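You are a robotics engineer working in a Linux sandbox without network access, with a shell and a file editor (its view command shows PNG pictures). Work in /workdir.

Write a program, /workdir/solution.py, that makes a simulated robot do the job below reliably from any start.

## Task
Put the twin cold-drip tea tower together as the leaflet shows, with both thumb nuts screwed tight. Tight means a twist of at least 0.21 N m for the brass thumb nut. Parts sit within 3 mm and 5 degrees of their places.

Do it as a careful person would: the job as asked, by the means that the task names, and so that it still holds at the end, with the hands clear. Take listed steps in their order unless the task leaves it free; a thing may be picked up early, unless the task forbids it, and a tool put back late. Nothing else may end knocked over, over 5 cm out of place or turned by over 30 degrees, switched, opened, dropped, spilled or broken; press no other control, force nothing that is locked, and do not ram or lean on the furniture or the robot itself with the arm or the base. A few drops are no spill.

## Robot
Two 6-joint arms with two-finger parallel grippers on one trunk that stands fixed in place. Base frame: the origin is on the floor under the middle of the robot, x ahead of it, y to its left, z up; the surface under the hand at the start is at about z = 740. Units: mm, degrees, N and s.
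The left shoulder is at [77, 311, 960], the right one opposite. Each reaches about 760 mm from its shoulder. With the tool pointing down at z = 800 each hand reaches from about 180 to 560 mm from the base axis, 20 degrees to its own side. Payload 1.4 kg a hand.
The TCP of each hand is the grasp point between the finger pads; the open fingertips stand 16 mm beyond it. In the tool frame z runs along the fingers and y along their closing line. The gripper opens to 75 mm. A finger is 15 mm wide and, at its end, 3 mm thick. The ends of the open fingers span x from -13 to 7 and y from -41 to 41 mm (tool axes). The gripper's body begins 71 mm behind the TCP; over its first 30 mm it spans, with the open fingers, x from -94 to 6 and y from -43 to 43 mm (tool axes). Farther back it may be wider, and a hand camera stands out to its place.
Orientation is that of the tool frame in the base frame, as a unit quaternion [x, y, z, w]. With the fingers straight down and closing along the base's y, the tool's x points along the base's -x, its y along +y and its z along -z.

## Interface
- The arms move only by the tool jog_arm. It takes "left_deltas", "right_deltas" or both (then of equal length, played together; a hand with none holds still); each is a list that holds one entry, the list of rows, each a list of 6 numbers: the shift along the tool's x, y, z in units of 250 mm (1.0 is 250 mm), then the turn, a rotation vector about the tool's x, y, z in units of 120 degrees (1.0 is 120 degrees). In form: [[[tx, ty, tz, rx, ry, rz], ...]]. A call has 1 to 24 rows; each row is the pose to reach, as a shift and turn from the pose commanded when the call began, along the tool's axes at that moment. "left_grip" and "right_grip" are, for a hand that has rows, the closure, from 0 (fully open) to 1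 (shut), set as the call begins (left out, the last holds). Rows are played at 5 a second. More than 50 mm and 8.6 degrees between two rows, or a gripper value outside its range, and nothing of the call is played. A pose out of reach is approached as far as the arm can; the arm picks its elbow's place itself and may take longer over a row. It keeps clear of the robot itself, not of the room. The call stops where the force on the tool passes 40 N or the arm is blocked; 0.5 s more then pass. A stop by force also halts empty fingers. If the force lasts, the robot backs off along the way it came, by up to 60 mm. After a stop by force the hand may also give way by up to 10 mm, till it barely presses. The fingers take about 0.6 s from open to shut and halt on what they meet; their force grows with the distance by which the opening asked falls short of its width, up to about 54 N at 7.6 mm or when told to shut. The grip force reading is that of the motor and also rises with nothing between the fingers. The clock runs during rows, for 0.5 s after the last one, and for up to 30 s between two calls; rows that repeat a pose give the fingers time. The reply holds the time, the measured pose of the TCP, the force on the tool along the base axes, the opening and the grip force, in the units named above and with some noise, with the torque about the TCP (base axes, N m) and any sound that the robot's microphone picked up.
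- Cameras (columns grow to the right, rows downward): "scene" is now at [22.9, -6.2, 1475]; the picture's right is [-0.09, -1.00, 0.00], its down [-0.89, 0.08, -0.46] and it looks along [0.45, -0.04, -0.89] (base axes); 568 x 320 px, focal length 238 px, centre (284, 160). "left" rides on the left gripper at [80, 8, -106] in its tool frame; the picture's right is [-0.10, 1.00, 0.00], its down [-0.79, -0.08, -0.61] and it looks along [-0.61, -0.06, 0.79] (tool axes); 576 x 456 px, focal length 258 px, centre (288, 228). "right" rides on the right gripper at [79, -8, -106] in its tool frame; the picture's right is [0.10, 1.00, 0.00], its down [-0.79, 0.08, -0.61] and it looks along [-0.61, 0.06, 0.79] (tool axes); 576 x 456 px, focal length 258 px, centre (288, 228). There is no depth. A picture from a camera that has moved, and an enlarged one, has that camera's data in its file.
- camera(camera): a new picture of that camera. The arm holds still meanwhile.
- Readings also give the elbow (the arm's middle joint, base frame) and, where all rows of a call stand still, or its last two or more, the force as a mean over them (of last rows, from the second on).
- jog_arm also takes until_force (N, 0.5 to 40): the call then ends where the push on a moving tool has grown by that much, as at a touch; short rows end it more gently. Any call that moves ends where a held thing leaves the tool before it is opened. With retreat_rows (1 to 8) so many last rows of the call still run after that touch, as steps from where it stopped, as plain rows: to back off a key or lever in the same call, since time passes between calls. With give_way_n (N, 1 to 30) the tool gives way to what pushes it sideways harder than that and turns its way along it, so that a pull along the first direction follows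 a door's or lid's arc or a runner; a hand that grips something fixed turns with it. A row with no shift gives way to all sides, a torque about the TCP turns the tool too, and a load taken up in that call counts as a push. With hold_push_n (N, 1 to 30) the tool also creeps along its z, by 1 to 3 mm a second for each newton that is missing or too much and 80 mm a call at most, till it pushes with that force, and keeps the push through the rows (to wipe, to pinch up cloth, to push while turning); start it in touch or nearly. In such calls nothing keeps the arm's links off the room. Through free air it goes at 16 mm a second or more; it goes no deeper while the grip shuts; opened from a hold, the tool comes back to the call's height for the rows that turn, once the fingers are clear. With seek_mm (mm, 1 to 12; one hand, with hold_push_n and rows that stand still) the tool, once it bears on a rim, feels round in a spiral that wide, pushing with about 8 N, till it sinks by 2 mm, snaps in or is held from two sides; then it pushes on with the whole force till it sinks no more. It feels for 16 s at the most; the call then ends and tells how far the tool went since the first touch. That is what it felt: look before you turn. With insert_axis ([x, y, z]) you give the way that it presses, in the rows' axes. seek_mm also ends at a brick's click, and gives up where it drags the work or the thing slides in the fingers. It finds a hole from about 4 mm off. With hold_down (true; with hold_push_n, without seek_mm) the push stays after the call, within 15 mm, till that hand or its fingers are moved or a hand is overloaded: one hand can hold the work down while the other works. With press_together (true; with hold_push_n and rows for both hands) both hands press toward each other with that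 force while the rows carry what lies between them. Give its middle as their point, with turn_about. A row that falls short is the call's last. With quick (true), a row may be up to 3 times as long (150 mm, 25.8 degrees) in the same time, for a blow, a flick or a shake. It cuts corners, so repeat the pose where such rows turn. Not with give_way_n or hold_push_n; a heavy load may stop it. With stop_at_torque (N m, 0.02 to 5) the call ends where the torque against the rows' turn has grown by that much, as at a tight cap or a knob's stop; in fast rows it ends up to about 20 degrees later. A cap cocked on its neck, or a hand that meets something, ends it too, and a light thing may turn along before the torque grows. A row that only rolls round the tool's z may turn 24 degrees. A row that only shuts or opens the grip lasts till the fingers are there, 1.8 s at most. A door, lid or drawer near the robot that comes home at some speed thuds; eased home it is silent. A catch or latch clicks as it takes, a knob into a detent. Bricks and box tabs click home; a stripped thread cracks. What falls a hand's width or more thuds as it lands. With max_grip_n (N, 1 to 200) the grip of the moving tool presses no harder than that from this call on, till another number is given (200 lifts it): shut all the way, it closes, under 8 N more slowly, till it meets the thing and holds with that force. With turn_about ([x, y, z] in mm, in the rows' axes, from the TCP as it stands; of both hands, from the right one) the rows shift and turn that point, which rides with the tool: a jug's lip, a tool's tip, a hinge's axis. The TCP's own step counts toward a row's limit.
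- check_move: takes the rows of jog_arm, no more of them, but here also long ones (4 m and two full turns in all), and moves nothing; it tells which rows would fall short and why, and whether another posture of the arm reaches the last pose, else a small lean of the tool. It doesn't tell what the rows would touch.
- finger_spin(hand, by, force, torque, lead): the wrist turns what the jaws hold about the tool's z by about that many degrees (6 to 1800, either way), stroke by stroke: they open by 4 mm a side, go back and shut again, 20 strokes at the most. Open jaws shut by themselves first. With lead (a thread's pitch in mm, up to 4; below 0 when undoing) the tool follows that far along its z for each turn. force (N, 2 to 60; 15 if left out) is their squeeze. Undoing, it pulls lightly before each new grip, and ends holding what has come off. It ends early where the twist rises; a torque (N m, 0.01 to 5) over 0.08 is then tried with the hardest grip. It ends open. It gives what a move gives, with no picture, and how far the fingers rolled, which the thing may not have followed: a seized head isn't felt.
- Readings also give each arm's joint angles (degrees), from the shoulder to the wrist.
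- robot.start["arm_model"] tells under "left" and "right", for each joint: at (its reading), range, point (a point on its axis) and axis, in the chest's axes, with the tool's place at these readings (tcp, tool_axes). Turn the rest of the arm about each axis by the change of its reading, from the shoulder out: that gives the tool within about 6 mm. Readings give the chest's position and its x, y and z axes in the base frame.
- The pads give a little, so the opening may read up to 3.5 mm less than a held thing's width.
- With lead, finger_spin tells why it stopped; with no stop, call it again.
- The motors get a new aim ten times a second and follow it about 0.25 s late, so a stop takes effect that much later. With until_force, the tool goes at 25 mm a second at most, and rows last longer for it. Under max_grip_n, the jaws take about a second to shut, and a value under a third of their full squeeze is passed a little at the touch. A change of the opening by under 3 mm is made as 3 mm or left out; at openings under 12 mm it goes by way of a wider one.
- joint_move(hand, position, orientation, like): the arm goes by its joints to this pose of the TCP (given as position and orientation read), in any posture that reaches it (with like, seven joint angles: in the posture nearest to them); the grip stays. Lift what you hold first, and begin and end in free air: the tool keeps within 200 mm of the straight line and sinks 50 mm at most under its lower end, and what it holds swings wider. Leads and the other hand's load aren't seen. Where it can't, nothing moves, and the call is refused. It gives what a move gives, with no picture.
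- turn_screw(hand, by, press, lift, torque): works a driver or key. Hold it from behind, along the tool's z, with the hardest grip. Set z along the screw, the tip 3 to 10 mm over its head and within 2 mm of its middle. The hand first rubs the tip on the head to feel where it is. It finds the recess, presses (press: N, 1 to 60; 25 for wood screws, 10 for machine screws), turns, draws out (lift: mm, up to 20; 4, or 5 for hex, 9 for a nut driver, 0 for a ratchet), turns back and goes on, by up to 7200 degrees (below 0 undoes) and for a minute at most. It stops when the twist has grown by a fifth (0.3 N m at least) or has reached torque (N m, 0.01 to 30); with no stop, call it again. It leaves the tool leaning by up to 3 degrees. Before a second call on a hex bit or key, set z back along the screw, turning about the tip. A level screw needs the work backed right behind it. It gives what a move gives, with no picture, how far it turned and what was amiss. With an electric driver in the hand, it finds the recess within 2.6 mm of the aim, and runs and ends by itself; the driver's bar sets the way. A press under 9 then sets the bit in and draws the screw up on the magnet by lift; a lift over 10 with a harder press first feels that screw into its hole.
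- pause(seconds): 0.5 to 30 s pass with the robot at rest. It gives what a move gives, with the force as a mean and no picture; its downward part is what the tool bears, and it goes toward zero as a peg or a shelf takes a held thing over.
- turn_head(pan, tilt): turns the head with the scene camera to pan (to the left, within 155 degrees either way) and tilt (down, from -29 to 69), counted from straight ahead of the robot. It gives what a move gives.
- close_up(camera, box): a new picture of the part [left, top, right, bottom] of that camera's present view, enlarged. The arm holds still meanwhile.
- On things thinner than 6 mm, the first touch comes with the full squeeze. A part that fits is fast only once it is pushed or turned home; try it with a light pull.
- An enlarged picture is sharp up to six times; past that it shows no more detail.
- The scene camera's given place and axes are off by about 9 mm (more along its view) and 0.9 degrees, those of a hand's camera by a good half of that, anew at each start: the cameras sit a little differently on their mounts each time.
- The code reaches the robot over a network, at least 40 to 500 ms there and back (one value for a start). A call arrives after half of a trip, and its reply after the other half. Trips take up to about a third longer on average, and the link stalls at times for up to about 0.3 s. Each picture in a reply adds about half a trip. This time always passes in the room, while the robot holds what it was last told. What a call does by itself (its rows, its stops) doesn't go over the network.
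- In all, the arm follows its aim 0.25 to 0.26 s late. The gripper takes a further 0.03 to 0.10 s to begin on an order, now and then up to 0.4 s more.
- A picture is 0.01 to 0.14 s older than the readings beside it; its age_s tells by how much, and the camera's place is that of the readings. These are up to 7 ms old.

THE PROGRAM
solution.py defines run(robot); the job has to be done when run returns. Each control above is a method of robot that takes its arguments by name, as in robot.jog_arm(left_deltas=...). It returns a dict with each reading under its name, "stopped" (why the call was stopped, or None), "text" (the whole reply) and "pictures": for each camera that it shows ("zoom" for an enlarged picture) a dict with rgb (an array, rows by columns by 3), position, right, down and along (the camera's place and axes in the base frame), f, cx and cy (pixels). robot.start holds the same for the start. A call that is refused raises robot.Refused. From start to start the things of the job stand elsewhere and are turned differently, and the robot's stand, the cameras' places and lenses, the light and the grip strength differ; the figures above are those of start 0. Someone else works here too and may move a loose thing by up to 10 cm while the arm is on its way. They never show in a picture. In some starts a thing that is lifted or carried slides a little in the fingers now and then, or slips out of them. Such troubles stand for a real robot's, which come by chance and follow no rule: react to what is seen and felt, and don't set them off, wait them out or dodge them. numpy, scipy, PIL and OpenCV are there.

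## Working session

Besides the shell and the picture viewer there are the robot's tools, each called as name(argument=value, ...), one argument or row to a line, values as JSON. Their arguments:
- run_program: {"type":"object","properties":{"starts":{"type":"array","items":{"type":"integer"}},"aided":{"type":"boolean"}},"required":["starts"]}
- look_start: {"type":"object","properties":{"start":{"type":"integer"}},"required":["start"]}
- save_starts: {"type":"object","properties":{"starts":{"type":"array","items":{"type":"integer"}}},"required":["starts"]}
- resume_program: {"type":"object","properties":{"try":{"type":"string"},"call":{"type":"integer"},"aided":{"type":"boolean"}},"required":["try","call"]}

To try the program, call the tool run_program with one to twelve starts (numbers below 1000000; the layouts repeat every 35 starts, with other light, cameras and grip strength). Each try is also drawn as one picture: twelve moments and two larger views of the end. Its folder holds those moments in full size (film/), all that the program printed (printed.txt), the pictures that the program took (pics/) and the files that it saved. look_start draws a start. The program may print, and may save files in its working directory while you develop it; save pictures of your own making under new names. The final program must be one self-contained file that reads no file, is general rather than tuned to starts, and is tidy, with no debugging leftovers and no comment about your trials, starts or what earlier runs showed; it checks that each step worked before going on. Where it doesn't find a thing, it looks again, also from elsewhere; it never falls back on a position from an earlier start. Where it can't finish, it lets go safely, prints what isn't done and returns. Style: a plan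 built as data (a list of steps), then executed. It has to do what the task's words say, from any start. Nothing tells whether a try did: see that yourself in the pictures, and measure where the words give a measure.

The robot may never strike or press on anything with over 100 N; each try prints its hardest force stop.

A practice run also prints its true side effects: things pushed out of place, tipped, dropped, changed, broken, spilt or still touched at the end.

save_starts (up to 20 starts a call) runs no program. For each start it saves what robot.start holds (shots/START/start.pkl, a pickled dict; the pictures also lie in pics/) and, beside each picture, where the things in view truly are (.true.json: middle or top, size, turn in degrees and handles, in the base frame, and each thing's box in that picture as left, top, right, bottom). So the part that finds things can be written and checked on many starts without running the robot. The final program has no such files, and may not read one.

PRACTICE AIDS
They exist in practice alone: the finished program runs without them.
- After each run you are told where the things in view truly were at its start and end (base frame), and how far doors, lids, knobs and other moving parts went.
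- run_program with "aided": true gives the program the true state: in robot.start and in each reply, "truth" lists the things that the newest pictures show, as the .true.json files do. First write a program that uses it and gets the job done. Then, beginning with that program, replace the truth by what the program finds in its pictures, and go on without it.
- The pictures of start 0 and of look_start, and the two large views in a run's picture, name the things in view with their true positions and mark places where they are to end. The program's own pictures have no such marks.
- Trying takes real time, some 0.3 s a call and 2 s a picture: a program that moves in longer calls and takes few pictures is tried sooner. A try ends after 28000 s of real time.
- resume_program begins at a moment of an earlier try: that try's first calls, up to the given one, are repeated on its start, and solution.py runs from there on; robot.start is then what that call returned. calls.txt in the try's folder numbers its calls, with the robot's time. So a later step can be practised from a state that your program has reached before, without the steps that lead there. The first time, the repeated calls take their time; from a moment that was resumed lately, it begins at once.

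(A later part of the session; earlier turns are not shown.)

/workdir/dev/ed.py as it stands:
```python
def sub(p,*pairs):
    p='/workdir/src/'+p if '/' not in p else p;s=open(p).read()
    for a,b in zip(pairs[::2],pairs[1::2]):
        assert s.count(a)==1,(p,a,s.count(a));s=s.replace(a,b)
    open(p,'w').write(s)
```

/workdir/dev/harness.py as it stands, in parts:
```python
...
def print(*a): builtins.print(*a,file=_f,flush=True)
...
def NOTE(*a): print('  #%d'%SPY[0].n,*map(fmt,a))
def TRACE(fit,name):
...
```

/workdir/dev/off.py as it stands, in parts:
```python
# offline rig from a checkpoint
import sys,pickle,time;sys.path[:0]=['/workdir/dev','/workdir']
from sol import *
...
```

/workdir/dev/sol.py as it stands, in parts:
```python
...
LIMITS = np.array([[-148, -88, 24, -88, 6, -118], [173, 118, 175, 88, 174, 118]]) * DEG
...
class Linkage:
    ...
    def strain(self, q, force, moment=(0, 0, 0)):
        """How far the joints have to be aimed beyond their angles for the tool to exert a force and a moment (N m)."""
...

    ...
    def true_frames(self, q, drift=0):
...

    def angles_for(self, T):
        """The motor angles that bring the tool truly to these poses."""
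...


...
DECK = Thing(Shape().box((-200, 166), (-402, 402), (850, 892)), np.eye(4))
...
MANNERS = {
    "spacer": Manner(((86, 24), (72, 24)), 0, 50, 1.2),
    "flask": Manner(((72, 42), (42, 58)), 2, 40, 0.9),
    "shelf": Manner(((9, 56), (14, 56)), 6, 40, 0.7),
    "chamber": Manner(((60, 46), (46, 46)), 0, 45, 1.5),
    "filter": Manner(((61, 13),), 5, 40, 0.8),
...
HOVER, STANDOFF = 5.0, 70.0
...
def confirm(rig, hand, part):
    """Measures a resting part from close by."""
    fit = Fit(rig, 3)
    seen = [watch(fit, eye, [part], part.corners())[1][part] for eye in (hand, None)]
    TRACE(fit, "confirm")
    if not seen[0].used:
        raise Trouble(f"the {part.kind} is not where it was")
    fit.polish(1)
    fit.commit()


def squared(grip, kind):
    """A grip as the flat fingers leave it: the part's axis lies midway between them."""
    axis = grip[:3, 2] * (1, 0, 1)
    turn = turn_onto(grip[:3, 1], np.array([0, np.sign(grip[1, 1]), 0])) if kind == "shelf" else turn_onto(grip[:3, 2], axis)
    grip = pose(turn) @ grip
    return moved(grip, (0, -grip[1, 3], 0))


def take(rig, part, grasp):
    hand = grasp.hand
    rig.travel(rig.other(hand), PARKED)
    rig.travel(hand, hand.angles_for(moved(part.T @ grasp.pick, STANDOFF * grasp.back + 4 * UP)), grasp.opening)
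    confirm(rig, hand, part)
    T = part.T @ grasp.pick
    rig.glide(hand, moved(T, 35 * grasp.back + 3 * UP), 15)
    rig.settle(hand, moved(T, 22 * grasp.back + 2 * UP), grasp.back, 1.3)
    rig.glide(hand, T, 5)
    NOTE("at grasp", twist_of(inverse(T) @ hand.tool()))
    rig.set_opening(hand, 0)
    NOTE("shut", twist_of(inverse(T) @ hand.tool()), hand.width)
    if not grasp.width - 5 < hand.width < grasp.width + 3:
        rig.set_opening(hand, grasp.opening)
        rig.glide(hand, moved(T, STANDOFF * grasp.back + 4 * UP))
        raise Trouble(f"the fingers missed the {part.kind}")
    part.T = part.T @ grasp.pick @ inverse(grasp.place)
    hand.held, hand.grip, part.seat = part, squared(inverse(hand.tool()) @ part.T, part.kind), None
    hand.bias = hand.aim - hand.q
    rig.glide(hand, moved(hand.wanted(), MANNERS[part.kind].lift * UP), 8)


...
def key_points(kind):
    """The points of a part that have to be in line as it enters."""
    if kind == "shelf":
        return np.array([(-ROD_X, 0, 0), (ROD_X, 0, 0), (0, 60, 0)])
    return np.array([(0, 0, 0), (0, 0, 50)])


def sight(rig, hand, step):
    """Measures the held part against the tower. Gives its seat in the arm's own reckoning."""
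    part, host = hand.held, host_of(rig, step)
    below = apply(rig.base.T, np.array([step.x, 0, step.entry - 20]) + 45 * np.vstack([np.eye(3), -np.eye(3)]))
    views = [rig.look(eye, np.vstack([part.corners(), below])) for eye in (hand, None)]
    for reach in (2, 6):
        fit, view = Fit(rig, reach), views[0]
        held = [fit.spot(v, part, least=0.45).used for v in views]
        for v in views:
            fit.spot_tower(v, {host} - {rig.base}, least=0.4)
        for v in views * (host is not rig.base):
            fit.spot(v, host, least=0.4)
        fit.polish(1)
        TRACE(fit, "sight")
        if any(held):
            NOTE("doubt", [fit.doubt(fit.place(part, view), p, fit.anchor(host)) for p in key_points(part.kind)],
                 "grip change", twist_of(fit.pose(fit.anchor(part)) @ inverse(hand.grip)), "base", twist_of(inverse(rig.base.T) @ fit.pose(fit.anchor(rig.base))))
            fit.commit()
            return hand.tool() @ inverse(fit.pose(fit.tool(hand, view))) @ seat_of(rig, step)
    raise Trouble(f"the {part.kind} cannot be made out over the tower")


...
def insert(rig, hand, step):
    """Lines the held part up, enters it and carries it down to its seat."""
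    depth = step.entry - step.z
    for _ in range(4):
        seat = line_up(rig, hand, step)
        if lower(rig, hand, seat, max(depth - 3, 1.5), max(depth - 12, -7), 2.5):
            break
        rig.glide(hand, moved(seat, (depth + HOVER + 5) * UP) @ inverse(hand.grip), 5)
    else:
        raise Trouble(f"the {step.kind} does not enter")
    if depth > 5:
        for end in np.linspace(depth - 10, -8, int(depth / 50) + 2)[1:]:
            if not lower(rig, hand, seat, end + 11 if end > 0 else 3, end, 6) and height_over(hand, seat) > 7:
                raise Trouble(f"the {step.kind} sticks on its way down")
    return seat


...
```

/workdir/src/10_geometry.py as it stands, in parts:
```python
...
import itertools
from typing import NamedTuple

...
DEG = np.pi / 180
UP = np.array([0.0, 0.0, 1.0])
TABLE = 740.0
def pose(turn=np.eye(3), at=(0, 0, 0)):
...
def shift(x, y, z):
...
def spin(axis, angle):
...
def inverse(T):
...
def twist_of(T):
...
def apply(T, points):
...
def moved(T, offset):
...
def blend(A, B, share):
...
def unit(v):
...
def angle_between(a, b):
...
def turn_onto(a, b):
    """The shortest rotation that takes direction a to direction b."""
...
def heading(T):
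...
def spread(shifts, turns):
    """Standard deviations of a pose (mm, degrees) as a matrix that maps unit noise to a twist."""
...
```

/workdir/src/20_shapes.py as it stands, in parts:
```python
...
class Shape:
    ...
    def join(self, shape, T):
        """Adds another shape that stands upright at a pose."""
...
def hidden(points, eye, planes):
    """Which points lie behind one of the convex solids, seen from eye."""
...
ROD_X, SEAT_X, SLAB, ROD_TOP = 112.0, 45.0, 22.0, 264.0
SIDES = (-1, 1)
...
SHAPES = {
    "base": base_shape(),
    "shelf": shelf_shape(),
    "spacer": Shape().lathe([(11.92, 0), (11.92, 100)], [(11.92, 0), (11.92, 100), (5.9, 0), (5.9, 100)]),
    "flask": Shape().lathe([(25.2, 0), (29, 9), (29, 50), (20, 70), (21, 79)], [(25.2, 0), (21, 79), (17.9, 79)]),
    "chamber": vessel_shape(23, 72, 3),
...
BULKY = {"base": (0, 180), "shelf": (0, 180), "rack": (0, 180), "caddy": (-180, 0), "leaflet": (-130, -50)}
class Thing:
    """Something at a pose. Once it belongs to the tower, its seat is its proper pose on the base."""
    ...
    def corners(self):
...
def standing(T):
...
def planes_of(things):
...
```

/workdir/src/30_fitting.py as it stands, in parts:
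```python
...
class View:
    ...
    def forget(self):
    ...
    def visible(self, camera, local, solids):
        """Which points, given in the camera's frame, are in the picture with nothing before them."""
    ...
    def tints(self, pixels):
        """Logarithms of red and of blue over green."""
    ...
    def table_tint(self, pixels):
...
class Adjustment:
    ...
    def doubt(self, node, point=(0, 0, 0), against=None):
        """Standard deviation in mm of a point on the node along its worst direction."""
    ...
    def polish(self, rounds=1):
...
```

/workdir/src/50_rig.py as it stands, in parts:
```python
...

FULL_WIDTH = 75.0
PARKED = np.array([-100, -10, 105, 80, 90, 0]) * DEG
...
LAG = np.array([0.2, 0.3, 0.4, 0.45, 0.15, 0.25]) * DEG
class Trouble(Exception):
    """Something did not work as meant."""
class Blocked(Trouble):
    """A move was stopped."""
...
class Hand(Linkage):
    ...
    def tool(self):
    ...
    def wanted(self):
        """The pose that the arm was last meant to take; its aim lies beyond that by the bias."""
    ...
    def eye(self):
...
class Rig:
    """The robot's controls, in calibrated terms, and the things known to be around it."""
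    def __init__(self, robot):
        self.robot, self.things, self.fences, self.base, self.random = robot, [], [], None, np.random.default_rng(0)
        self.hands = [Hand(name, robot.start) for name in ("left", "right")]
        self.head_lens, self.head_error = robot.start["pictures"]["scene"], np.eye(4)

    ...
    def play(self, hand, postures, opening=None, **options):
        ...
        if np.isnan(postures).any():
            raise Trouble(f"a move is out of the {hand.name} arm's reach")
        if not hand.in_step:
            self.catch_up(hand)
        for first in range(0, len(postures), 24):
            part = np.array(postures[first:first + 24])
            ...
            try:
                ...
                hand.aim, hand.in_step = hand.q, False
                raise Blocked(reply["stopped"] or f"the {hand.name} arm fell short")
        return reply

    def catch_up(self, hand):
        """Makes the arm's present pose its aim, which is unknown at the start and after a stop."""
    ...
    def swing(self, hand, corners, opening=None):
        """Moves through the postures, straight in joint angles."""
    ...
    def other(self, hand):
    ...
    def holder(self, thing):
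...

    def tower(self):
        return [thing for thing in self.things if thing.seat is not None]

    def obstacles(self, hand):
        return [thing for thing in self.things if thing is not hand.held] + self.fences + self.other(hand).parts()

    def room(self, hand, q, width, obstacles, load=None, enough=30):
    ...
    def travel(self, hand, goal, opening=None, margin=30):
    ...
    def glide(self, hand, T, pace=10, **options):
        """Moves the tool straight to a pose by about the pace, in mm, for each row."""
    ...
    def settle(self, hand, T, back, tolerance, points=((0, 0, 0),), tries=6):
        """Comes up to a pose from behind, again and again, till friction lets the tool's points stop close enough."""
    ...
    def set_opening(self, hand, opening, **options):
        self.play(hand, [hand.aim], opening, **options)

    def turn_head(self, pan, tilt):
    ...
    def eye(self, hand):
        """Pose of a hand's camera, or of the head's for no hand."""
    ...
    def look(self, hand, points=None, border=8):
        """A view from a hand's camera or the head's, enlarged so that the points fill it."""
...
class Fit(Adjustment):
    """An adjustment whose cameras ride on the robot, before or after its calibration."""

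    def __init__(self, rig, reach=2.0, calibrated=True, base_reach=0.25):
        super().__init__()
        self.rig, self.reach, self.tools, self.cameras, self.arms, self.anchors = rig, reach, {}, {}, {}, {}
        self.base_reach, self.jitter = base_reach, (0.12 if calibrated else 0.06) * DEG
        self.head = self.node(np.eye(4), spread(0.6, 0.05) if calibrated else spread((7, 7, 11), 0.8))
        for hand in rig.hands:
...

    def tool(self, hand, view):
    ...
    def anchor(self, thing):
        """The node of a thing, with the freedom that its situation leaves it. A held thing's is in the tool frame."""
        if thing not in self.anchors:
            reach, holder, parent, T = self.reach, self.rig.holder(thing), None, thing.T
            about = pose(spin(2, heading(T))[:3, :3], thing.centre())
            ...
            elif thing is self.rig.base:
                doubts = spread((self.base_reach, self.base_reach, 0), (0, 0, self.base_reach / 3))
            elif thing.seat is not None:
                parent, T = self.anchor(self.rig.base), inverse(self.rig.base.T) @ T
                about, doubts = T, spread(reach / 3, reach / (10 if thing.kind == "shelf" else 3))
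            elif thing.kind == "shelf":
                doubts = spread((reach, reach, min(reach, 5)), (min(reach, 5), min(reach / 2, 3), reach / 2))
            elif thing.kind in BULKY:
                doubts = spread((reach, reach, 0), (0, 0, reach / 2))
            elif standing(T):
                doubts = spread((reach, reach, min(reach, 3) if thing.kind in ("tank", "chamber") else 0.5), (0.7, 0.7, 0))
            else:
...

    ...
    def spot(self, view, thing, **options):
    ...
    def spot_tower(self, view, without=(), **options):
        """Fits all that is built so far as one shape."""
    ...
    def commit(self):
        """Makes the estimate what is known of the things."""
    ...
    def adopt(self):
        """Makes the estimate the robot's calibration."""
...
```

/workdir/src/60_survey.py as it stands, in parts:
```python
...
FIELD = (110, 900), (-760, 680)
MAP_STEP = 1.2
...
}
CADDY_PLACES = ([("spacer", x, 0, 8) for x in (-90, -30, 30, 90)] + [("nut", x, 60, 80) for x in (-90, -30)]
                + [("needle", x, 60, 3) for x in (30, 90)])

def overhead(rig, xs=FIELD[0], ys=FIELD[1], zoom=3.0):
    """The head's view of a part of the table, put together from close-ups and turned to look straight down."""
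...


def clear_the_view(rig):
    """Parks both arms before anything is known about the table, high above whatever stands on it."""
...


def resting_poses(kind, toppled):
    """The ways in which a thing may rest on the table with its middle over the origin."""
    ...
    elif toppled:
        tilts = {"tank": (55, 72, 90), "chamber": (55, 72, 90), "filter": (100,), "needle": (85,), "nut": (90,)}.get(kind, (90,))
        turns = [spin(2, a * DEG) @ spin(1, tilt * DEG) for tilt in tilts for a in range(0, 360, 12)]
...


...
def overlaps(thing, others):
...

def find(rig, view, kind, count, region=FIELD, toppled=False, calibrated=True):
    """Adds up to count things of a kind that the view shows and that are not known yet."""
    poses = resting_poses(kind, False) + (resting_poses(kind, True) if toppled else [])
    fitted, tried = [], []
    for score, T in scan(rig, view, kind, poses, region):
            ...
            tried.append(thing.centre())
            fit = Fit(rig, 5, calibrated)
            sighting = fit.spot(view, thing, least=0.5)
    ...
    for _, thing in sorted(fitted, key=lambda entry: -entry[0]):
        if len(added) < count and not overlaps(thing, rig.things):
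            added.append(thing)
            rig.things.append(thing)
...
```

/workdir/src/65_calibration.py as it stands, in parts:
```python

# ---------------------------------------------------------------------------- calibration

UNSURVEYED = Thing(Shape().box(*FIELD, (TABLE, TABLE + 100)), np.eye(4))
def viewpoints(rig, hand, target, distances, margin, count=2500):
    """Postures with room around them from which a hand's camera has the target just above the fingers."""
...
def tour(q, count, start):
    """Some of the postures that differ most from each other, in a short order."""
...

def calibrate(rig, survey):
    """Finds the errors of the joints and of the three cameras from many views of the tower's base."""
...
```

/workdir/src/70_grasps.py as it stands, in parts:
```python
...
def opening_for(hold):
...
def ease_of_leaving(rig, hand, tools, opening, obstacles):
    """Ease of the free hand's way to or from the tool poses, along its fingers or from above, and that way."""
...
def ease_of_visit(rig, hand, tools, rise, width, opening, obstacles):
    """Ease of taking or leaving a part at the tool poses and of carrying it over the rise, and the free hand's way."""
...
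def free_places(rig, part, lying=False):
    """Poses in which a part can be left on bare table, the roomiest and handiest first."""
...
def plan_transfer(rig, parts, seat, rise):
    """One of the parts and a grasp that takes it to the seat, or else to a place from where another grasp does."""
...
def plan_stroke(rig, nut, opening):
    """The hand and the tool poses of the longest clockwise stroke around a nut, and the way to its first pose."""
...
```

```bash
cd /workdir; python3 - <<'E'
import sys;sys.path[:0]=['dev']
from ed import sub
sub('50_rig.py',
'''        self.robot, self.things, self.fences, self.base, self.random = robot, [], [], None, np.random.default_rng(0)
''','''        self.robot, self.things, self.fences, self.base, self.bare = robot, [], [], None, None
        self.toppled, self.misses = {"tank", "chamber"}, []
        self.random, self.variety = np.random.default_rng(0), 0.0
''',
'''        if not hand.in_step:
            self.catch_up(hand)
''','''        if not hand.in_step and np.any(postures != hand.aim):
            self.catch_up(hand)
''',
'''                raise Blocked(reply["stopped"] or f"the {hand.name} arm fell short")
''','''                raise Blocked(reply["stopped"] or f"the {hand.name} arm fell short")
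            if hand.held and hand.width < EMPTY:
                raise Trouble(f"the {hand.held.kind} has slipped out of the fingers")
''',
'FULL_WIDTH = 75.0','FULL_WIDTH, EMPTY = 75.0, 5.0',
'''        self.play(hand, [hand.aim], opening, **options)
''','''        self.play(hand, hand.aim[None], opening, **options)
''',
'''    """An adjustment whose cameras ride on the robot, before or after its calibration."""

    def __init__(self, rig, reach=2.0, calibrated=True, base_reach=0.25):
        super().__init__()
        self.rig, self.reach, self.tools, self.cameras, self.arms, self.anchors = rig, reach, {}, {}, {}, {}
        self.base_reach, self.jitter = base_reach, (0.12 if calibrated else 0.06) * DEG
''','''    """An adjustment whose cameras ride on the robot. Reaches tell for some things by how many mm they may be off."""

    def __init__(self, rig, reaches=(), calibrated=True):
        super().__init__()
        self.rig, self.reaches, self.jitter = rig, {rig.base: 0.25, **dict(reaches)}, (0.12 if calibrated else 0.06) * DEG
        self.tools, self.cameras, self.arms, self.anchors = {}, {}, {}, {}
''',
'''self.reach, self.rig.holder(thing), None, thing.T''','''self.reaches.get(thing, 2.0), self.rig.holder(thing), None, thing.T''',
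'''spread((self.base_reach, self.base_reach, 0), (0, 0, self.base_reach / 3))''','''spread((reach, reach, 0), (0, 0, reach / 3))''',
'''                about, doubts = T, spread(reach / 3, reach / (10 if thing.kind == "shelf" else 3))
''','''                about, doubts = T, spread(reach / 3, reach / (10 if thing.kind == "shelf" else 3))
                if thing.kind == "nut":
                    doubts = spread((0.2, 0.2, reach / 2), 0)
''',
'''            elif standing(T):
''','''            elif standing(T) and (T[2, 3] < TABLE + 14 or thing.kind == "nut"):
''',
'''    def tower(self):
        return [thing for thing in self.things if thing.seat is not None]
''','''    def tower(self):
        return [thing for thing in self.things if thing.seat is not None]

    def loose(self):
        return [thing for thing in self.things if thing.seat is None]
''')
s=open('src/60_survey.py').read()
a=s.index('def overhead');b=s.index('def clear_the_view')
s=s.replace('''CADDY_PLACES = (''','''STOCK = {"leaflet": 1, "caddy": 1, "rack": 1, "shelf": 2, "tank": 2, "chamber": 2, "lid": 2, "filter": 2, "flask": 2,
         "spacer": 4, "nut": 2, "needle": 2}
CADDY_PLACES = (''')
a=s.index('def clear_the_view');b=s.index('def resting_poses')
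s=s[:a]+'''def bare_table(rig, view):
    """From an overhead view, a function that tells how far points are from the nearest spot that is not bare table."""
    pixels, back = np.stack(np.meshgrid(*map(np.arange, view.size)), -1), inverse(rig.eye(None) @ view.turn)
    strays = np.abs(cv2.blur(view.tints(pixels), (5, 5)) - view.table_tint(pixels[::9, ::9].reshape(-1, 2))).max(2)
    distances, last = MAP_STEP * cv2.distanceTransform((strays < 0.13).astype(np.uint8), cv2.DIST_L2, 3), view.size - 1
    centre, f = view.centre, view.f

    def room(points):
        local = apply(back, points * (1, 1, 0) + TABLE * UP)
        x, y = np.moveaxis(np.clip(local[..., :2] / local[..., 2:] * f + centre, 0, last).astype(int), -1, 0)
        return distances[y, x]
    return room


'''+s[b:]
s=s.replace('"tank": (55, 72, 90), "chamber": (55, 72, 90)','"tank": (48, 70, 90), "chamber": (52, 70, 90)')
s=s.replace('''def find(rig, view, kind, count, region=FIELD, toppled=False, calibrated=True):''','''def find(rig, view, kind, count, region=FIELD, calibrated=True):''')
s=s.replace('''if toppled else [])
    fitted''','''if kind in rig.toppled - set(BULKY) else [])
    fitted''')
s=s.replace('''            fit = Fit(rig, 5, calibrated)''','''            fit = Fit(rig, {thing: 5}, calibrated)''')
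s=s.replace('''        if len(added) < count and not overlaps(thing, rig.things):
''','''        missed = sum(k == kind and np.linalg.norm(centre - thing.centre()) < 25 for k, centre in rig.misses)
        if len(added) < count and missed < 2 and not overlaps(thing, rig.things):
            NOTE("found", kind, thing.centre(), float(np.degrees(np.arccos(np.clip(thing.T[2, 2], -1, 1)))), float(_))
''')
s+='''

def locate(rig, views, thing, reaches, against_tower=False):
    """Fits a thing to the views within each of the reaches. Gives the best fit and its sightings, or no fit."""
    outcomes = []
    for rank, reach in enumerate(reaches):
        if rank < 2 or not outcomes:
            fit = Fit(rig, {thing: reach})
            for view in views * against_tower:
                fit.spot_tower(view, {thing}, least=0.4)
            sightings = [fit.spot(view, thing, least=0.42) for view in views]
            NOTE("   locate", thing.kind, reach, [s.quality for s in sightings], [s.count for s in sightings])
            if any(s.used for s in sightings):
                quality = np.average([s.quality for s in sightings], weights=[min(s.count, 100) for s in sightings])
                outcomes.append((quality - 0.04 * rank, fit, sightings))
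    return max(outcomes, key=lambda outcome: outcome[0], default=(0, None, []))[1:]
'''
open('src/60_survey.py','w').write(s)
s=open('src/65_calibration.py').read()
s=s.replace('# ---------------------------------------------------------------------------- calibration','# ---------------------------------------------------------------------------- taking stock')
a=s.index('def calibrate')
s=s[:a]+'''def calibrate(rig, base, overview):
    """Finds the errors of the joints and of the three cameras from many views of the tower's base."""
    fit = Fit(rig, {base: 25}, calibrated=False)
    fit.spot(overview, base)
    for hand in rig.hands:
        postures = viewpoints(rig, hand, apply(base.T, (0, 0, 90)), (240, 450), 50, 9000)
        if len(postures) < 12:
            raise Trouble(f"the {hand.name} hand cannot look at the base")
        seen = 0
        for q in tour(postures, 9, hand.aim):
            rig.travel(hand, q, margin=45)
            view = rig.look(hand, base.corners(), 45)
            seen += fit.spot(view, base, least=0.45).used
            view.forget()
        rig.travel(hand, PARKED, margin=45)
        if seen < 6:
            raise Trouble(f"the {hand.name} hand's camera could not be calibrated")
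    if not fit.spot(rig.look(None, base.corners()), base, least=0.5).used:
        raise Trouble("the base has not stayed in its place")
    fit.polish(2)
    TRACE(fit, "calibration")
    fit.adopt()
    fit.commit()


def tower_corners(rig):
    return np.vstack([thing.corners() for thing in rig.tower()])


def follow_tower(rig, view):
    """Checks in a view from the head that the tower has not moved, and finds it again if it has."""
    outcomes = []
    for reach in (2, 12, 50, 50):
        fit = Fit(rig, {rig.base: reach})
        fit.random = rig.random
        sighting = fit.spot_tower(view, least=0.45)
        NOTE("tower", reach, sighting.quality, sighting.count, twist_of(inverse(rig.base.T) @ fit.pose(fit.anchor(rig.base))))
        outcomes.append((sighting.quality - 0.05 * (reach > 2), fit, sighting.used))
        if sighting.quality > 0.62 or reach == 2 and sighting.count < 150:
            break
    _, fit, seen = max(outcomes, key=lambda outcome: outcome[0])
    ends = [(side * ROD_X, 0, 0) for side in SIDES]
    if np.abs(apply(fit.pose(fit.anchor(rig.base)), ends) - apply(rig.base.T, ends)).max() > 2:
        fit.commit()
    return seen or len(outcomes) == 1


def lacking(rig):
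    kinds = [thing.kind for thing in rig.things]
    return {kind: count - kinds.count(kind) for kind, count in STOCK.items() if kinds.count(kind) < count}


def caddy_of(rig):
    return next((thing for thing in rig.things if thing.kind == "caddy"), None)


def in_caddy(caddy, thing):
    return caddy is not None and any(kind == thing.kind and np.linalg.norm(apply(caddy.T, at) - thing.T[:3, 3]) < 12 for kind, *at in CADDY_PLACES)


def gather(rig, view, region=FIELD, hints=()):
    """Adds those of the lacking things that a view shows: on the table, in the caddy or at a hinted pose."""
    for kind in STOCK:
        caddy = caddy_of(rig)
        guesses = [(k, caddy.T @ shift(*at)) for k, *at in CADDY_PLACES if caddy] + list(hints)
        for thing in [Thing(SHAPES[k], T, k) for k, T in guesses if k == kind]:
            if kind in lacking(rig) and not overlaps(thing, [t for t in rig.things if t.kind == kind]):
                fit = Fit(rig, {thing: 3})
                sighting = fit.spot(view, thing, least=0.6)
                if sighting.used and sighting.count > 25:
                    fit.commit()
                    rig.things.append(thing)
                    NOTE("guessed", kind, thing.centre(), sighting.quality, sighting.count)
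        if kind in lacking(rig) and find(rig, view, kind, lacking(rig)[kind], region) and kind == "caddy":
            rig.things += [Thing(SHAPES[k], caddy_of(rig).T @ shift(*at), k) for k, *at in rig.caddy_load]


def places_to_search(rig, view, hints):
    """Points to look at from close by: the hinted ones, then the table, first where the head saw least of it."""
    camera, places = rig.eye(None) @ view.turn, []
    for x, y in itertools.product((270, 500, 720), (-560, -290, -20, 250, 520)):
        patch = np.array(list(itertools.product(np.arange(x - 100, x + 120, 15), np.arange(y - 135, y + 135, 15), [TABLE + 20])), float)
        unseen = ~view.visible(camera, apply(inverse(camera), patch), planes_of(rig.things))
        places.append((unseen.mean() - 0.0004 * np.hypot(x - 400, y / 2) + 0.05 * rig.random.normal(), np.array([x, y, TABLE + 20])))
    return list(hints) + [place for _, place in sorted(places, key=lambda entry: -entry[0])]


def look_closely(rig, target, half_width, steep=True):
    """A view of the surroundings of a point from a free hand, or None if neither can look at it."""
    for hand in sorted(rig.hands, key=lambda h: -h.side * target[1]):
        q = viewpoints(rig, hand, target, (2 * half_width + 60, 2 * half_width + 160), 35)
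        if len(q) and not hand.held:
            eyes = (hand.true_frames(q)[:, 6] @ hand.mount)[:, :3, 3]
            things = planes_of(t for t in rig.things + [DECK] if np.linalg.norm(t.centre() - target) > 30)
            ring = target + 0.3 * half_width * np.vstack([np.eye(3), -np.eye(3)[:2]])
            merits = [-hidden(ring, eye, things).mean() + 0.1 * rig.random.normal() + steep * unit(eye - target)[2] for eye in eyes[:60]]
            rig.travel(rig.other(hand), PARKED)
            rig.travel(hand, q[np.argmax(merits)], FULL_WIDTH)
            return rig.look(hand, target + half_width * np.vstack([np.eye(3), -np.eye(3)]))
    return None


def take_stock(rig, hints=(), lost_at=()):
    """Checks all that is known from above, and looks for what is lacking, from close by if need be."""
    for hand in rig.hands:
        rig.travel(hand, PARKED, FULL_WIDTH)
    view, caddy = overhead(rig), caddy_of(rig)
    rig.bare = bare_table(rig, view)
    if not follow_tower(rig, view):
        raise Trouble("the tower is not to be seen")
    for thing in [thing for thing in rig.loose() if not in_caddy(caddy, thing)]:
        fit = Fit(rig, {thing: 1.5})
        sighting = fit.spot(view, thing, least=0.5)
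        if not sighting.used and sighting.count > 25:
            NOTE("gone", thing.kind, thing.centre(), sighting.quality, sighting.count)
            load = [t for t in rig.loose() if thing is caddy and in_caddy(caddy, t)]
            if load:
                rig.caddy_load = [(t.kind, *apply(inverse(caddy.T), t.T[:3, 3])) for t in load]
            rig.things = [t for t in rig.things if t not in load + [thing]]
    gather(rig, view, hints=hints)
    rig.fences = [UNSURVEYED]
    try:
        for place in places_to_search(rig, view, list(lost_at) + [apply(T, SHAPES[kind].centre()) for kind, T in hints]):
            if not set(lacking(rig)) - {"leaflet", "rack"}:
                break
            NOTE("searching", str(lacking(rig)), place)
            view = look_closely(rig, place, 150)
            if view:
                KEEP_VIEW(rig, view, "search")
                gather(rig, view, place[:2, None] + (-190, 190), hints)
        for hand in rig.hands:
            rig.travel(hand, PARKED)
    finally:
        rig.fences = []


def survey(rig, _):
    """Parks the arms high above whatever stands on the table, calibrates them, and finds all things."""
    rig.things, rig.base, rig.caddy_load = [], None, CADDY_PLACES
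    for hand in rig.hands:
        if np.abs(hand.aim - PARKED).max() > 5 * DEG:
            lifted = np.maximum(hand.q - np.array([0, 22, 0, 0, 0, 0]) * DEG, LIMITS[0])
            rig.swing(hand, [lifted, np.r_[min(lifted[0], -35 * DEG), lifted[1:]], PARKED], FULL_WIDTH)
    rig.turn_head(-5 + rig.variety * rig.random.normal(), 59)
    view = overhead(rig)
    find(rig, view, "leaflet", 1, calibrated=False)
    for base in find(rig, view, "base", 1, calibrated=False):
        base.T, rig.fences = base.T @ spin(2, np.pi * (base.T[0, 0] > 0)), [UNSURVEYED]
        try:
            calibrate(rig, base, view)
        except Trouble:
            for hand in rig.hands:
                rig.travel(hand, PARKED, margin=45)
            raise
        rig.things, rig.base, base.seat = [base], base, np.eye(4)
        return take_stock(rig)
    raise Trouble("the base is not to be seen")
'''
open('src/65_calibration.py','w').write(s)
E
cat > src/80_skills.py <<'E'


# ---------------------------------------------------------------------------- taking and leaving parts

LIGHT_GRIP, FULL_GRIP = 12, 200


def confirm(rig, hand, part):
    """Measures a resting part from close by, and forgets it if it is not there."""
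    points = part.centre() + 1.25 * (part.corners() - part.centre())
    fit, sightings = locate(rig, [rig.look(eye, points, 20 if eye else 8) for eye in (hand, None)], part, (3, 12))
    TRACE(fit, "confirm")
    if not fit or not sightings[0].used:
        rig.things.remove(part)
        rig.misses.append((part.kind, part.centre()))
        rig.toppled.add(part.kind)
        raise Trouble(f"the {part.kind} is not where it was")
    fit.polish()
    NOTE("confirmed", twist_of(inverse(part.T) @ fit.pose(fit.anchor(part))))
    fit.commit()


def squared(grip, kind):
    """A grip as the flat fingers leave it: the part's axis lies midway between them."""
    axis = grip[:3, 2] * (1, 0, 1)
    turn = turn_onto(grip[:3, 1], np.array([0, np.sign(grip[1, 1]), 0])) if kind == "shelf" else turn_onto(grip[:3, 2], axis)
    grip = pose(turn) @ grip
    return moved(grip, (0, -grip[1, 3], 0))


def take(rig, part, grasp):
    """Goes to a part, measures it, and shuts the fingers on it."""
    hand, opening, part.T = grasp.hand, opening_for(grasp.hold), grasp.source
    NOTE("grasp", hand.name, grasp.merit, grasp.ease, part.T[:3, 3], grasp.hold, float(np.degrees(np.arctan2(np.hypot(*grasp.pick[:2, 2]), -grasp.pick[2, 2]))), grasp.pick[:3, 3], grasp.target[:3, 3])
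    rig.travel(rig.other(hand), PARKED)
    rig.travel(hand, hand.angles_for(moved(part.T @ grasp.pick, STANDOFF * grasp.back + 4 * UP)), opening)
    confirm(rig, hand, part)
    if np.linalg.norm(part.T[:3, 3] - grasp.source[:3, 3]) > 10:
        raise Trouble(f"the {part.kind} has moved")
    T = part.T @ grasp.pick
    rig.glide(hand, moved(T, 35 * grasp.back + 3 * UP), 15)
    rig.settle(hand, moved(T, 22 * grasp.back + 2 * UP), grasp.back, 1.3)
    rig.glide(hand, T, 5)
    NOTE("at grasp", twist_of(inverse(T) @ hand.tool()))
    rig.set_opening(hand, 0, max_grip_n=FULL_GRIP)
    NOTE("shut", twist_of(inverse(T) @ hand.tool()), hand.width)
    if not grasp.hold.width - 5 < hand.width < grasp.hold.width + 3:
        rig.set_opening(hand, opening)
        rig.glide(hand, moved(T, STANDOFF * grasp.back + 4 * UP))
        rig.things.remove(part)
        rig.toppled.add(part.kind)
        raise Trouble(f"the fingers missed the {part.kind}")
    part.T = part.T @ grasp.pick @ inverse(grasp.place)
    hand.held, hand.grip, hand.bias = part, squared(inverse(hand.tool()) @ part.T, part.kind), hand.aim - hand.q


def raise_hand(rig, hand, height):
    rig.glide(hand, moved(hand.wanted(), height * UP), 8)


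def check_grip(rig, hand, around=np.zeros((0, 3))):
    """Looks at the held part and at points around it. Gives the fit that tells how it lies in the fingers, and the views."""
    views = [rig.look(eye, np.vstack([hand.held.corners(), around]), 14 if eye else 8) for eye in (hand, None)]
    fit, _ = locate(rig, views, hand.held, (2, 7, 16))
    if not fit:
        KEEP_VIEW(rig, views[0], "lost")
        raise Trouble(f"the {hand.held.kind} cannot be made out between the fingers")
    return fit, views


def back_off(rig, hand, without=None):
    """Draws the free hand back the way that has most room."""
    around = [thing for thing in rig.things if thing is not without]
    eases, ways = ease_of_leaving(rig, hand, hand.tool()[None], hand.width, around)
    hand.bias = np.zeros(6)
    rig.glide(hand, moved(hand.tool(), (STANDOFF if eases[0] > -3 else 30) * ways[0] + 4 * UP), 9)


def let_go(rig, hand):
    """Takes the strain off a part that rests, opens the fingers and draws the hand back."""
    part, hand.held = hand.held, None
    rig.play(hand, np.array([hand.q, hand.q]))
    rig.set_opening(hand, min(FULL_WIDTH, hand.width + 14))
    back_off(rig, hand, part)


def put_down(rig, hand, T):
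    """Carries the held part to a pose on the table and leaves it there."""
    part = hand.held
    rig.travel(hand, hand.angles_for(moved(T, 35 * UP) @ inverse(hand.grip)))
    check_grip(rig, hand)[0].commit()
    rig.settle(hand, moved(T, 9 * UP) @ inverse(hand.grip), UP, 1.5, apply(hand.grip, key_points(part.kind)))
    rig.glide(hand, moved(T, -4 * UP) @ inverse(hand.grip), 2)
    part.T = pose(T[:3, :3], (*part.T[:2, 3], T[2, 3]))
    NOTE("put down", twist_of(inverse(T) @ hand.tool() @ hand.grip))
    let_go(rig, hand)


def set_aside(rig, hand):
    """Puts the held part down wherever its grip allows, upright if it can be."""
    part = hand.held
    around, sides = [thing for thing in rig.things if thing is not part], spin(2, np.arange(0, 360, 15) * DEG)
    for lying in [False] * (part.kind != "needle") + [True] * (part.kind != "shelf"):
        places = (free_places(rig, part, lying)[:600:3, None] @ (sides[::12] if part.kind == "shelf" else sides)).reshape(-1, 4, 4)
        places = places[np.abs((places @ inverse(hand.grip))[:, 2, 1]) < 0.15]
        places = places[np.sort(rig.random.permutation(len(places))[:1200])]
        eases = ease_of_visit(rig, hand, places @ inverse(hand.grip), 40, hand.width, hand.width + 14, around)[0]
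        if len(places) and eases.max() > 0:
            if lying:
                rig.toppled.add(part.kind)
            return put_down(rig, hand, places[np.minimum(eases, 8).argmax()])
    raise Trouble(f"there is no place to put the {part.kind} down")


# ---------------------------------------------------------------------------- seating parts

def place_of(rig, step):
    return rig.base.T @ shift(step.x, 0, step.z)


def built(rig, kind, step):
    """The part of a kind on the tower that is nearest to a step's place."""
    return min((t for t in rig.tower() if t.kind == kind), key=lambda t: np.linalg.norm(t.seat[:3, 3] - (step.x, 0, step.z)))


def seat_of(rig, step):
    """Where the step's part has to enter, given where the part that takes it has come to be."""
    host, mouth = built(rig, step.host, step), np.array([step.x, 0, step.entry])
    off = apply(host.T @ inverse(host.seat), mouth) - apply(rig.base.T, mouth)
    return moved(place_of(rig, step), off * (1, 1, 0))


def key_points(kind):
    """The points of a part that have to be in line as it enters."""
    if kind == "shelf":
        return np.array([(-ROD_X, 0, 0), (ROD_X, 0, 0), (0, 60, 0)])
    return np.array([(0, 0, 0), (0, 0, 50)])


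def offsets(part, seat):
    """How far to the side of a seat a part is, and how far above it its highest entering point."""
    points = apply(inverse(seat) @ part.T, key_points(part.kind)[:2 if part.kind == "shelf" else 1])
    return np.hypot(np.abs(points[:, 0]) - ROD_X * (part.kind == "shelf"), points[:, 1]).max(), points[:, 2].max()


def entered(part, seat, step):
    aside, height = offsets(part, seat)
    return aside < 7 and height < step.entry - step.z - 2.5


def sight(rig, hand, step):
    """Measures the held part against the tower. Gives the step from true poses to the arm's own reckoning."""
    part, host = hand.held, built(rig, step.host, step)
    mouth = np.array([step.x, 0, min(step.entry - 20, part.T[2, 3] - TABLE)])
    fit, views = check_grip(rig, hand, apply(rig.base.T, mouth + 45 * np.vstack([np.eye(3), -np.eye(3)])))
    tower = [fit.spot_tower(view, {host} - {rig.base}, least=0.4) for view in views]
    for view in views * (host is not rig.base):
        fit.spot(view, host, least=0.4)
    fit.polish()
    TRACE(fit, "sight")
    if not any(s.used for s in tower) and max(s.count for s in tower) > 150:
        raise Trouble("the tower is not where it was")
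    NOTE("doubt", [fit.doubt(fit.place(part, views[0]), p, fit.anchor(host)) for p in key_points(part.kind)], "grip change", twist_of(fit.pose(fit.anchor(part)) @ inverse(hand.grip)))
    fit.commit()
    return hand.tool() @ inverse(fit.pose(fit.tool(hand, views[0])))


def line_up(rig, hand, step):
    """Brings the held part to hover right over its seat, and gives that seat in the arm's own reckoning."""
    points, play = key_points(step.kind), MANNERS[step.kind].play
    seat = sight(rig, hand, step) @ seat_of(rig, step)
    for _ in range(3):
        hover = moved(seat, (step.entry - step.z + HOVER) * UP)
        rig.settle(hand, hover @ inverse(hand.grip), UP, 0.8 * play, apply(hand.grip, points))
        seat = sight(rig, hand, step) @ seat_of(rig, step)
        aside, height = offsets(hand.held, seat)
        NOTE("hover", aside, height - (step.entry - step.z), twist_of(inverse(seat) @ hand.held.T))
        if aside < 1.3 * play and angle_between(hand.held.T[:3, 2], UP) < 2.5 * DEG:
            break
    return seat


def rub(rig, hand, T, radius, force=2.5):
    """Presses down at a pose and circles about it, wider and then narrower again."""
    rows = np.arange(24)
    reach = radius * np.interp(rows, (3, 9, 16, 20), (0, 1, 1, 0))
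    q = hand.angles_for(moved(T, np.c_[reach * np.cos(rows), reach * np.sin(rows), 0 * rows]))
    rig.play(hand, q + hand.bias + hand.strain(q, -force * UP) * np.interp(rows, (-1, 3, 19, 22), (0, 1, 1, 0))[:, None])


def lower(rig, hand, seat, goal, enough, pace):
    """Lowers the held part toward a height over its seat, rubbing it about where it hangs. True once it is low enough."""
    rig.glide(hand, moved(seat, goal * UP) @ inverse(hand.grip), pace)
    for radius in (2.5, 4.5, 0):
        aside, height = offsets(hand.held, seat)
        NOTE("lower", goal, enough, "height", height, twist_of(inverse(seat) @ hand.held.T), FORCE(hand))
        if height < enough or not radius:
            return height < enough and aside < 9
        rub(rig, hand, moved(seat, max(goal, height - 6) * UP) @ inverse(hand.grip), radius)


def enter(rig, hand, step):
    """Lines the held part up and gets its lower end into or onto what takes it."""
    depth = step.entry - step.z
    for _ in range(5):
        lower(rig, hand, line_up(rig, hand, step), max(depth - 7, -3), depth - 2.5, 2)
        seat = sight(rig, hand, step) @ seat_of(rig, step)
        NOTE("entered?", offsets(hand.held, seat), depth)
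        if entered(hand.held, seat, step):
            return
        rig.glide(hand, moved(seat, (depth + HOVER + 6) * UP) @ inverse(hand.grip), 5)
    raise Trouble(f"the {step.kind} does not enter")


def bring_home(rig, hand, step):
    """Carries the entered part down to its seat, and pushes it toward the middle of its place."""
    reckoning = sight(rig, hand, step) if hand.reckoning is None else hand.reckoning
    for _ in range(4):
        place = reckoning @ place_of(rig, step)
        aside, height = offsets(hand.held, place)
        NOTE("home?", aside, height)
        if height > 2.5:
            for goal in [*np.arange(height - 15, 8, -50), -3]:
                if not lower(rig, hand, place, goal, goal + 9 if goal > 0 else 4, 6 if goal > 0 else 4):
                    break
        elif aside > 2:
            goal = hand.angles_for(moved(hand.tool(), (place[:3, 3] - hand.held.T[:3, 3]) * (1, 1, 0) - 0.5 * UP))
            rig.play(hand, np.array([goal + share * LAG * np.tanh((goal - hand.q) / (0.1 * DEG)) for share in (0, 0.4, 0.7, 0.7)]))
        else:
            return
        reckoning = sight(rig, hand, step)
        if not entered(hand.held, reckoning @ seat_of(rig, step), step) and step.entry - step.z > 8:
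            raise Trouble(f"the {step.kind} has come out again")


def check_seat(rig, views, part, step):
    """Whether a part sits in its place, by the views and if need be by another look. If so, it now belongs to the tower."""
    part.seat = shift(step.x, 0, step.z)
    for _ in range(3):
        fit, _ = locate(rig, views, part, (3, 10), True)
        TRACE(fit, "seated")
        if fit:
            fit.polish()
            found = Thing(part.shape, inverse(fit.pose(fit.anchor(rig.base))) @ fit.pose(fit.anchor(part)), part.kind)
            aside, height = offsets(found, part.seat)
            NOTE("seated", aside, height, twist_of(inverse(part.seat) @ found.T))
            if aside < 3.6 and height < (5 if part.kind == "nut" else 2.5) and angle_between(found.T[:3, 2], UP) < 3.5 * DEG:
                fit.commit()
                part.seat = part.seat @ spin(2, heading(found.T))
                return True
        if len(views) < 4:
            views = views + [view for view in [look_closely(rig, part.centre(), 70 + np.ptp(part.corners()[:, :2], axis=0).max() / 4, False)] if view]
    if fit:
        fit.commit()
    else:
        rig.things.remove(part)
        rig.toppled.add(part.kind)
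    part.seat = None
    return False


def surroundings(part):
    return np.vstack([part.corners(), part.T[:3, 3] + 45 * np.vstack([np.eye(3), -np.eye(3)])])


def fit_part(rig, step):
    """Fetches a part of the step's kind and seats it. One that is already at the seat comes first."""
    parts = [thing for thing in rig.loose() if thing.kind == step.kind]
    for part in parts:
        off = apply(inverse(place_of(rig, step)), part.centre())
        if np.hypot(*off[:2]) < 30 and off[2] > 0:
            if check_seat(rig, [rig.look(None, surroundings(part))], part, step):
                return
            parts = [part] * (part in rig.things)
    if not parts:
        raise Trouble(f"no {step.kind} is to be found")
    for _ in range(3):
        seat = seat_of(rig, step)
        part, grasp = plan_transfer(rig, parts, seat, step.entry - step.z + HOVER + 13)
        hand, parts = grasp.hand, [part]
        take(rig, part, grasp)
        if entered(part, seat, step):
            hand.reckoning = None
            break
        raise_hand(rig, hand, MANNERS[step.kind].lift)
        if grasp.target is seat:
            if not follow_tower(rig, rig.look(None, tower_corners(rig), 30)):
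                raise Trouble("the tower is not where it was")
            rig.travel(hand, hand.angles_for(moved(seat_of(rig, step), (step.entry - step.z + HOVER + 12) * UP) @ inverse(hand.grip)))
            enter(rig, hand, step)
            break
        put_down(rig, hand, grasp.target)
    else:
        raise Trouble(f"the {step.kind} cannot be held so that it goes into place")
    bring_home(rig, hand, step)
    let_go(rig, hand)
    part.T = seat_of(rig, step)
    if not check_seat(rig, [rig.look(eye, surroundings(part)) for eye in (hand, None)], part, step):
        raise Trouble(f"the {step.kind} is not seated")


# ---------------------------------------------------------------------------- screwing the nuts

THREAD, NUT_OPENING = 1.25, 48.0
TIGHT = 0.3           # N m; the 0.21 that is asked for, and a margin for the arm's reckoning


def gauge(rig, hand, nut):
    """The nut's height over its seat, and the step from true poses to the arm's own reckoning."""
    view = rig.look(hand, surroundings(nut))
    fit, _ = locate(rig, [view], nut, (3, 12), True)
    TRACE(fit, "gauge")
    if not fit:
        raise Trouble("the nut is not to be seen on its rod")
    fit.polish()
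    fit.commit()
    return offsets(nut, rig.base.T @ nut.seat)[1], hand.tool() @ inverse(fit.pose(fit.tool(hand, view)))


def stroke(rig, hand, tools, height, grip, press=0.0, **options):
    """Grips the nut, turns it through the tool poses, lets go and comes back. True if the twist stopped the turn."""
    turned = np.array([twist_of(T @ inverse(tools[0]))[5] for T in tools])
    q = hand.angles_for(moved(tools, np.outer(np.maximum(height + THREAD * turned / (2 * np.pi), 0), UP)))
    pressing = hand.strain(q, -press * UP) * np.clip(np.minimum(np.arange(len(q)), np.arange(len(q))[::-1]) / 2, 0, 1)[:, None]
    rig.set_opening(hand, 0, max_grip_n=grip)
    if not 25 < hand.width < 33:
        raise Trouble("the fingers missed the nut")
    stopped = False
    try:
        rig.play(hand, q + pressing, **options)
    except Blocked as stop:
        if "stop_at_torque" not in options:
            raise
        stopped = "torque" in str(stop)
    NOTE("stroke", grip, stopped, MOMENT(hand), FORCE(hand), hand.width, float(np.degrees(twist_of(hand.tool() @ inverse(tools[0]))[5])))
    rig.set_opening(hand, NUT_OPENING)
    back = q[np.abs(q - hand.q).max(1).argmin()::-1]
    rig.play(hand, np.vstack([back[::max(1, int(5.2 * DEG / abs(turned[1])))], q[:1]]))
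    return stopped


def screw_tight(rig, step):
    """Runs a nut down its rod with a light grip, then twists it with the full grip till it resists twice in a row."""
    nut = built(rig, "nut", step)
    nut.seat = shift(step.x, 0, step.z)
    hand, tools, way = plan_stroke(rig, nut, NUT_OPENING)
    NOTE("stroke plan", hand.name, 5 * (len(tools) - 1), float(np.degrees(np.arccos(-tools[0][2, 2]))))
    rig.travel(rig.other(hand), PARKED)
    rig.travel(hand, hand.angles_for(moved(tools[0], STANDOFF * way + 10 * UP)), NUT_OPENING)
    height, reckoning = gauge(rig, hand, nut)
    rig.glide(hand, reckoning @ moved(tools[0], height * UP), 6)
    fall, idle = THREAD * 5 * (len(tools) - 1) / 360, 0
    for _ in range(40):
        before, (height, reckoning) = height, gauge(rig, hand, nut)
        idle = idle + 1 if before - height < 0.5 * fall else 0
        NOTE("nut height", height, idle)
        if idle > 5:
            raise Trouble("the nut does not go down its thread")
        last = height < 1 or height < 2 and idle > 1
        for count in range(int((max(height, 0) + 0.3) / fall) + 1 if last else int(np.clip((height - 0.6) / fall, 1, 3))):
            stroke(rig, hand, reckoning @ tools, height - count * fall, LIGHT_GRIP, min(idle, 3.0) + 0.5 * bool(idle))
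        if last:
            break
    slow, stops = np.array([blend(tools[0], tools[1], 0)] * 24), []
    slow = rig.base.T @ nut.seat @ spin(2, -np.arange(24) * 1.25 * DEG) @ inverse(rig.base.T @ nut.seat) @ tools[0]
    while stops[-2:] != [True, True] and len(stops) < 14:
        stops.append(stroke(rig, hand, reckoning @ slow, 0, FULL_GRIP, stop_at_torque=TIGHT))
    height, _ = gauge(rig, hand, nut)
    NOTE("nut end", height, str(stops))
    back_off(rig, hand, nut)
    if stops[-2:] != [True, True] or height > 1.5:
        raise Trouble("the nut is not tight")
E
cat > src/90_plan.py <<'E'


# ---------------------------------------------------------------------------- the plan

class Step(NamedTuple):
    action: Callable
    kind: str = "table"
    x: float = 0.0        # where the part sits along the base
    z: float = 0.0        # the height of its lower end over the table when the step is done
    entry: float = 0.0    # the height at which its lower end first meets the tower
    host: str = "base"    # the kind of part that takes it

    def __str__(self):
        return f"{self.action.__name__.replace('_', ' ')}: {self.kind}" + f" at {self.x:.0f} mm along, {self.z:.0f} mm up" * bool(self.z)


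def pair(action, kind, x, *rest):
    return [Step(action, kind, side * x, *rest) for side in SIDES]


PLAN = [
    Step(survey),
    *pair(fit_part, "spacer", ROD_X, SLAB, ROD_TOP),
    *pair(fit_part, "flask", SEAT_X, 17, SLAB),
    Step(fit_part, "shelf", 0, 122, ROD_TOP),
    *pair(fit_part, "chamber", SEAT_X, 114, 134, "shelf"),
    *pair(fit_part, "filter", SEAT_X, 139, 186, "chamber"),
    *pair(fit_part, "spacer", ROD_X, 134, ROD_TOP),
    Step(fit_part, "shelf", 0, 234, ROD_TOP),
    *pair(fit_part, "nut", ROD_X, 253.5, ROD_TOP),
    *pair(screw_tight, "nut", ROD_X, 246),
    *pair(fit_part, "tank", SEAT_X, 226, 246, "shelf"),
    *pair(fit_part, "lid", SEAT_X, 311, 318, "tank"),
    *pair(fit_part, "needle", SEAT_X, 253, 330, "lid"),
]
ATTEMPTS = 8


def free_hands(rig, step):
    """Leaves what a hand still holds in a safe place and draws the hands back. Gives the points where parts were lost."""
    lost_at = []
    for hand in rig.hands:
        part = hand.held
        if part:
            hand.held = None
            rig.set_opening(hand, 0)
            if hand.width < EMPTY:
                rig.things.remove(part)
                rig.toppled.add(part.kind)
                lost_at.append(np.r_[part.centre()[:2], TABLE + 20])
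                continue
            hand.held, hand.bias = part, np.zeros(6)
            if entered(part, seat_of(rig, step), step):
                let_go(rig, hand)
            else:
                set_aside(rig, hand)
        elif hand.width < NUT_OPENING - 5 and step.action is screw_tight and hand.tool()[2, 3] > TABLE + step.z:
            rig.set_opening(hand, NUT_OPENING)
    return lost_at


def carry_out(rig, step):
    """Does a step. After a mishap it frees the hands, takes stock and tries again in a somewhat different way."""
    for attempt in range(ATTEMPTS):
        rig.variety = min(1.5 * attempt, 5)
        try:
            if attempt and step.action is not survey:
                lost_at = free_hands(rig, step)
                take_stock(rig, [(step.kind, place_of(rig, step))] * (step.action is fit_part), lost_at)
            step.action(rig, step)
            return True
        except Trouble as trouble:
            print(f"{step}: {trouble}")
    return False


def run(robot):
    rig = Rig(robot)
    undone = list(itertools.dropwhile(functools.partial(carry_out, rig), PLAN))
    try:
        if undone:
            free_hands(rig, undone[0])
        for hand in rig.hands:
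            rig.travel(hand, PARKED)
    except Trouble as trouble:
        print(f"The hands could not be cleared: {trouble}")
    print("Not done: " + "; ".join(map(str, undone)) if undone else "The tower is built and both nuts are tight.")
E
python3 - <<'E'
import sys;sys.path[:0]=['/workdir/dev']
from ed import sub
sub('10_geometry.py','from typing import NamedTuple','from typing import Callable, NamedTuple')
sub('80_skills.py','''    slow, stops = np.array([blend(tools[0], tools[1], 0)] * 24), []
''','''    stops = []
''')
E
```

```text
(no output)
```

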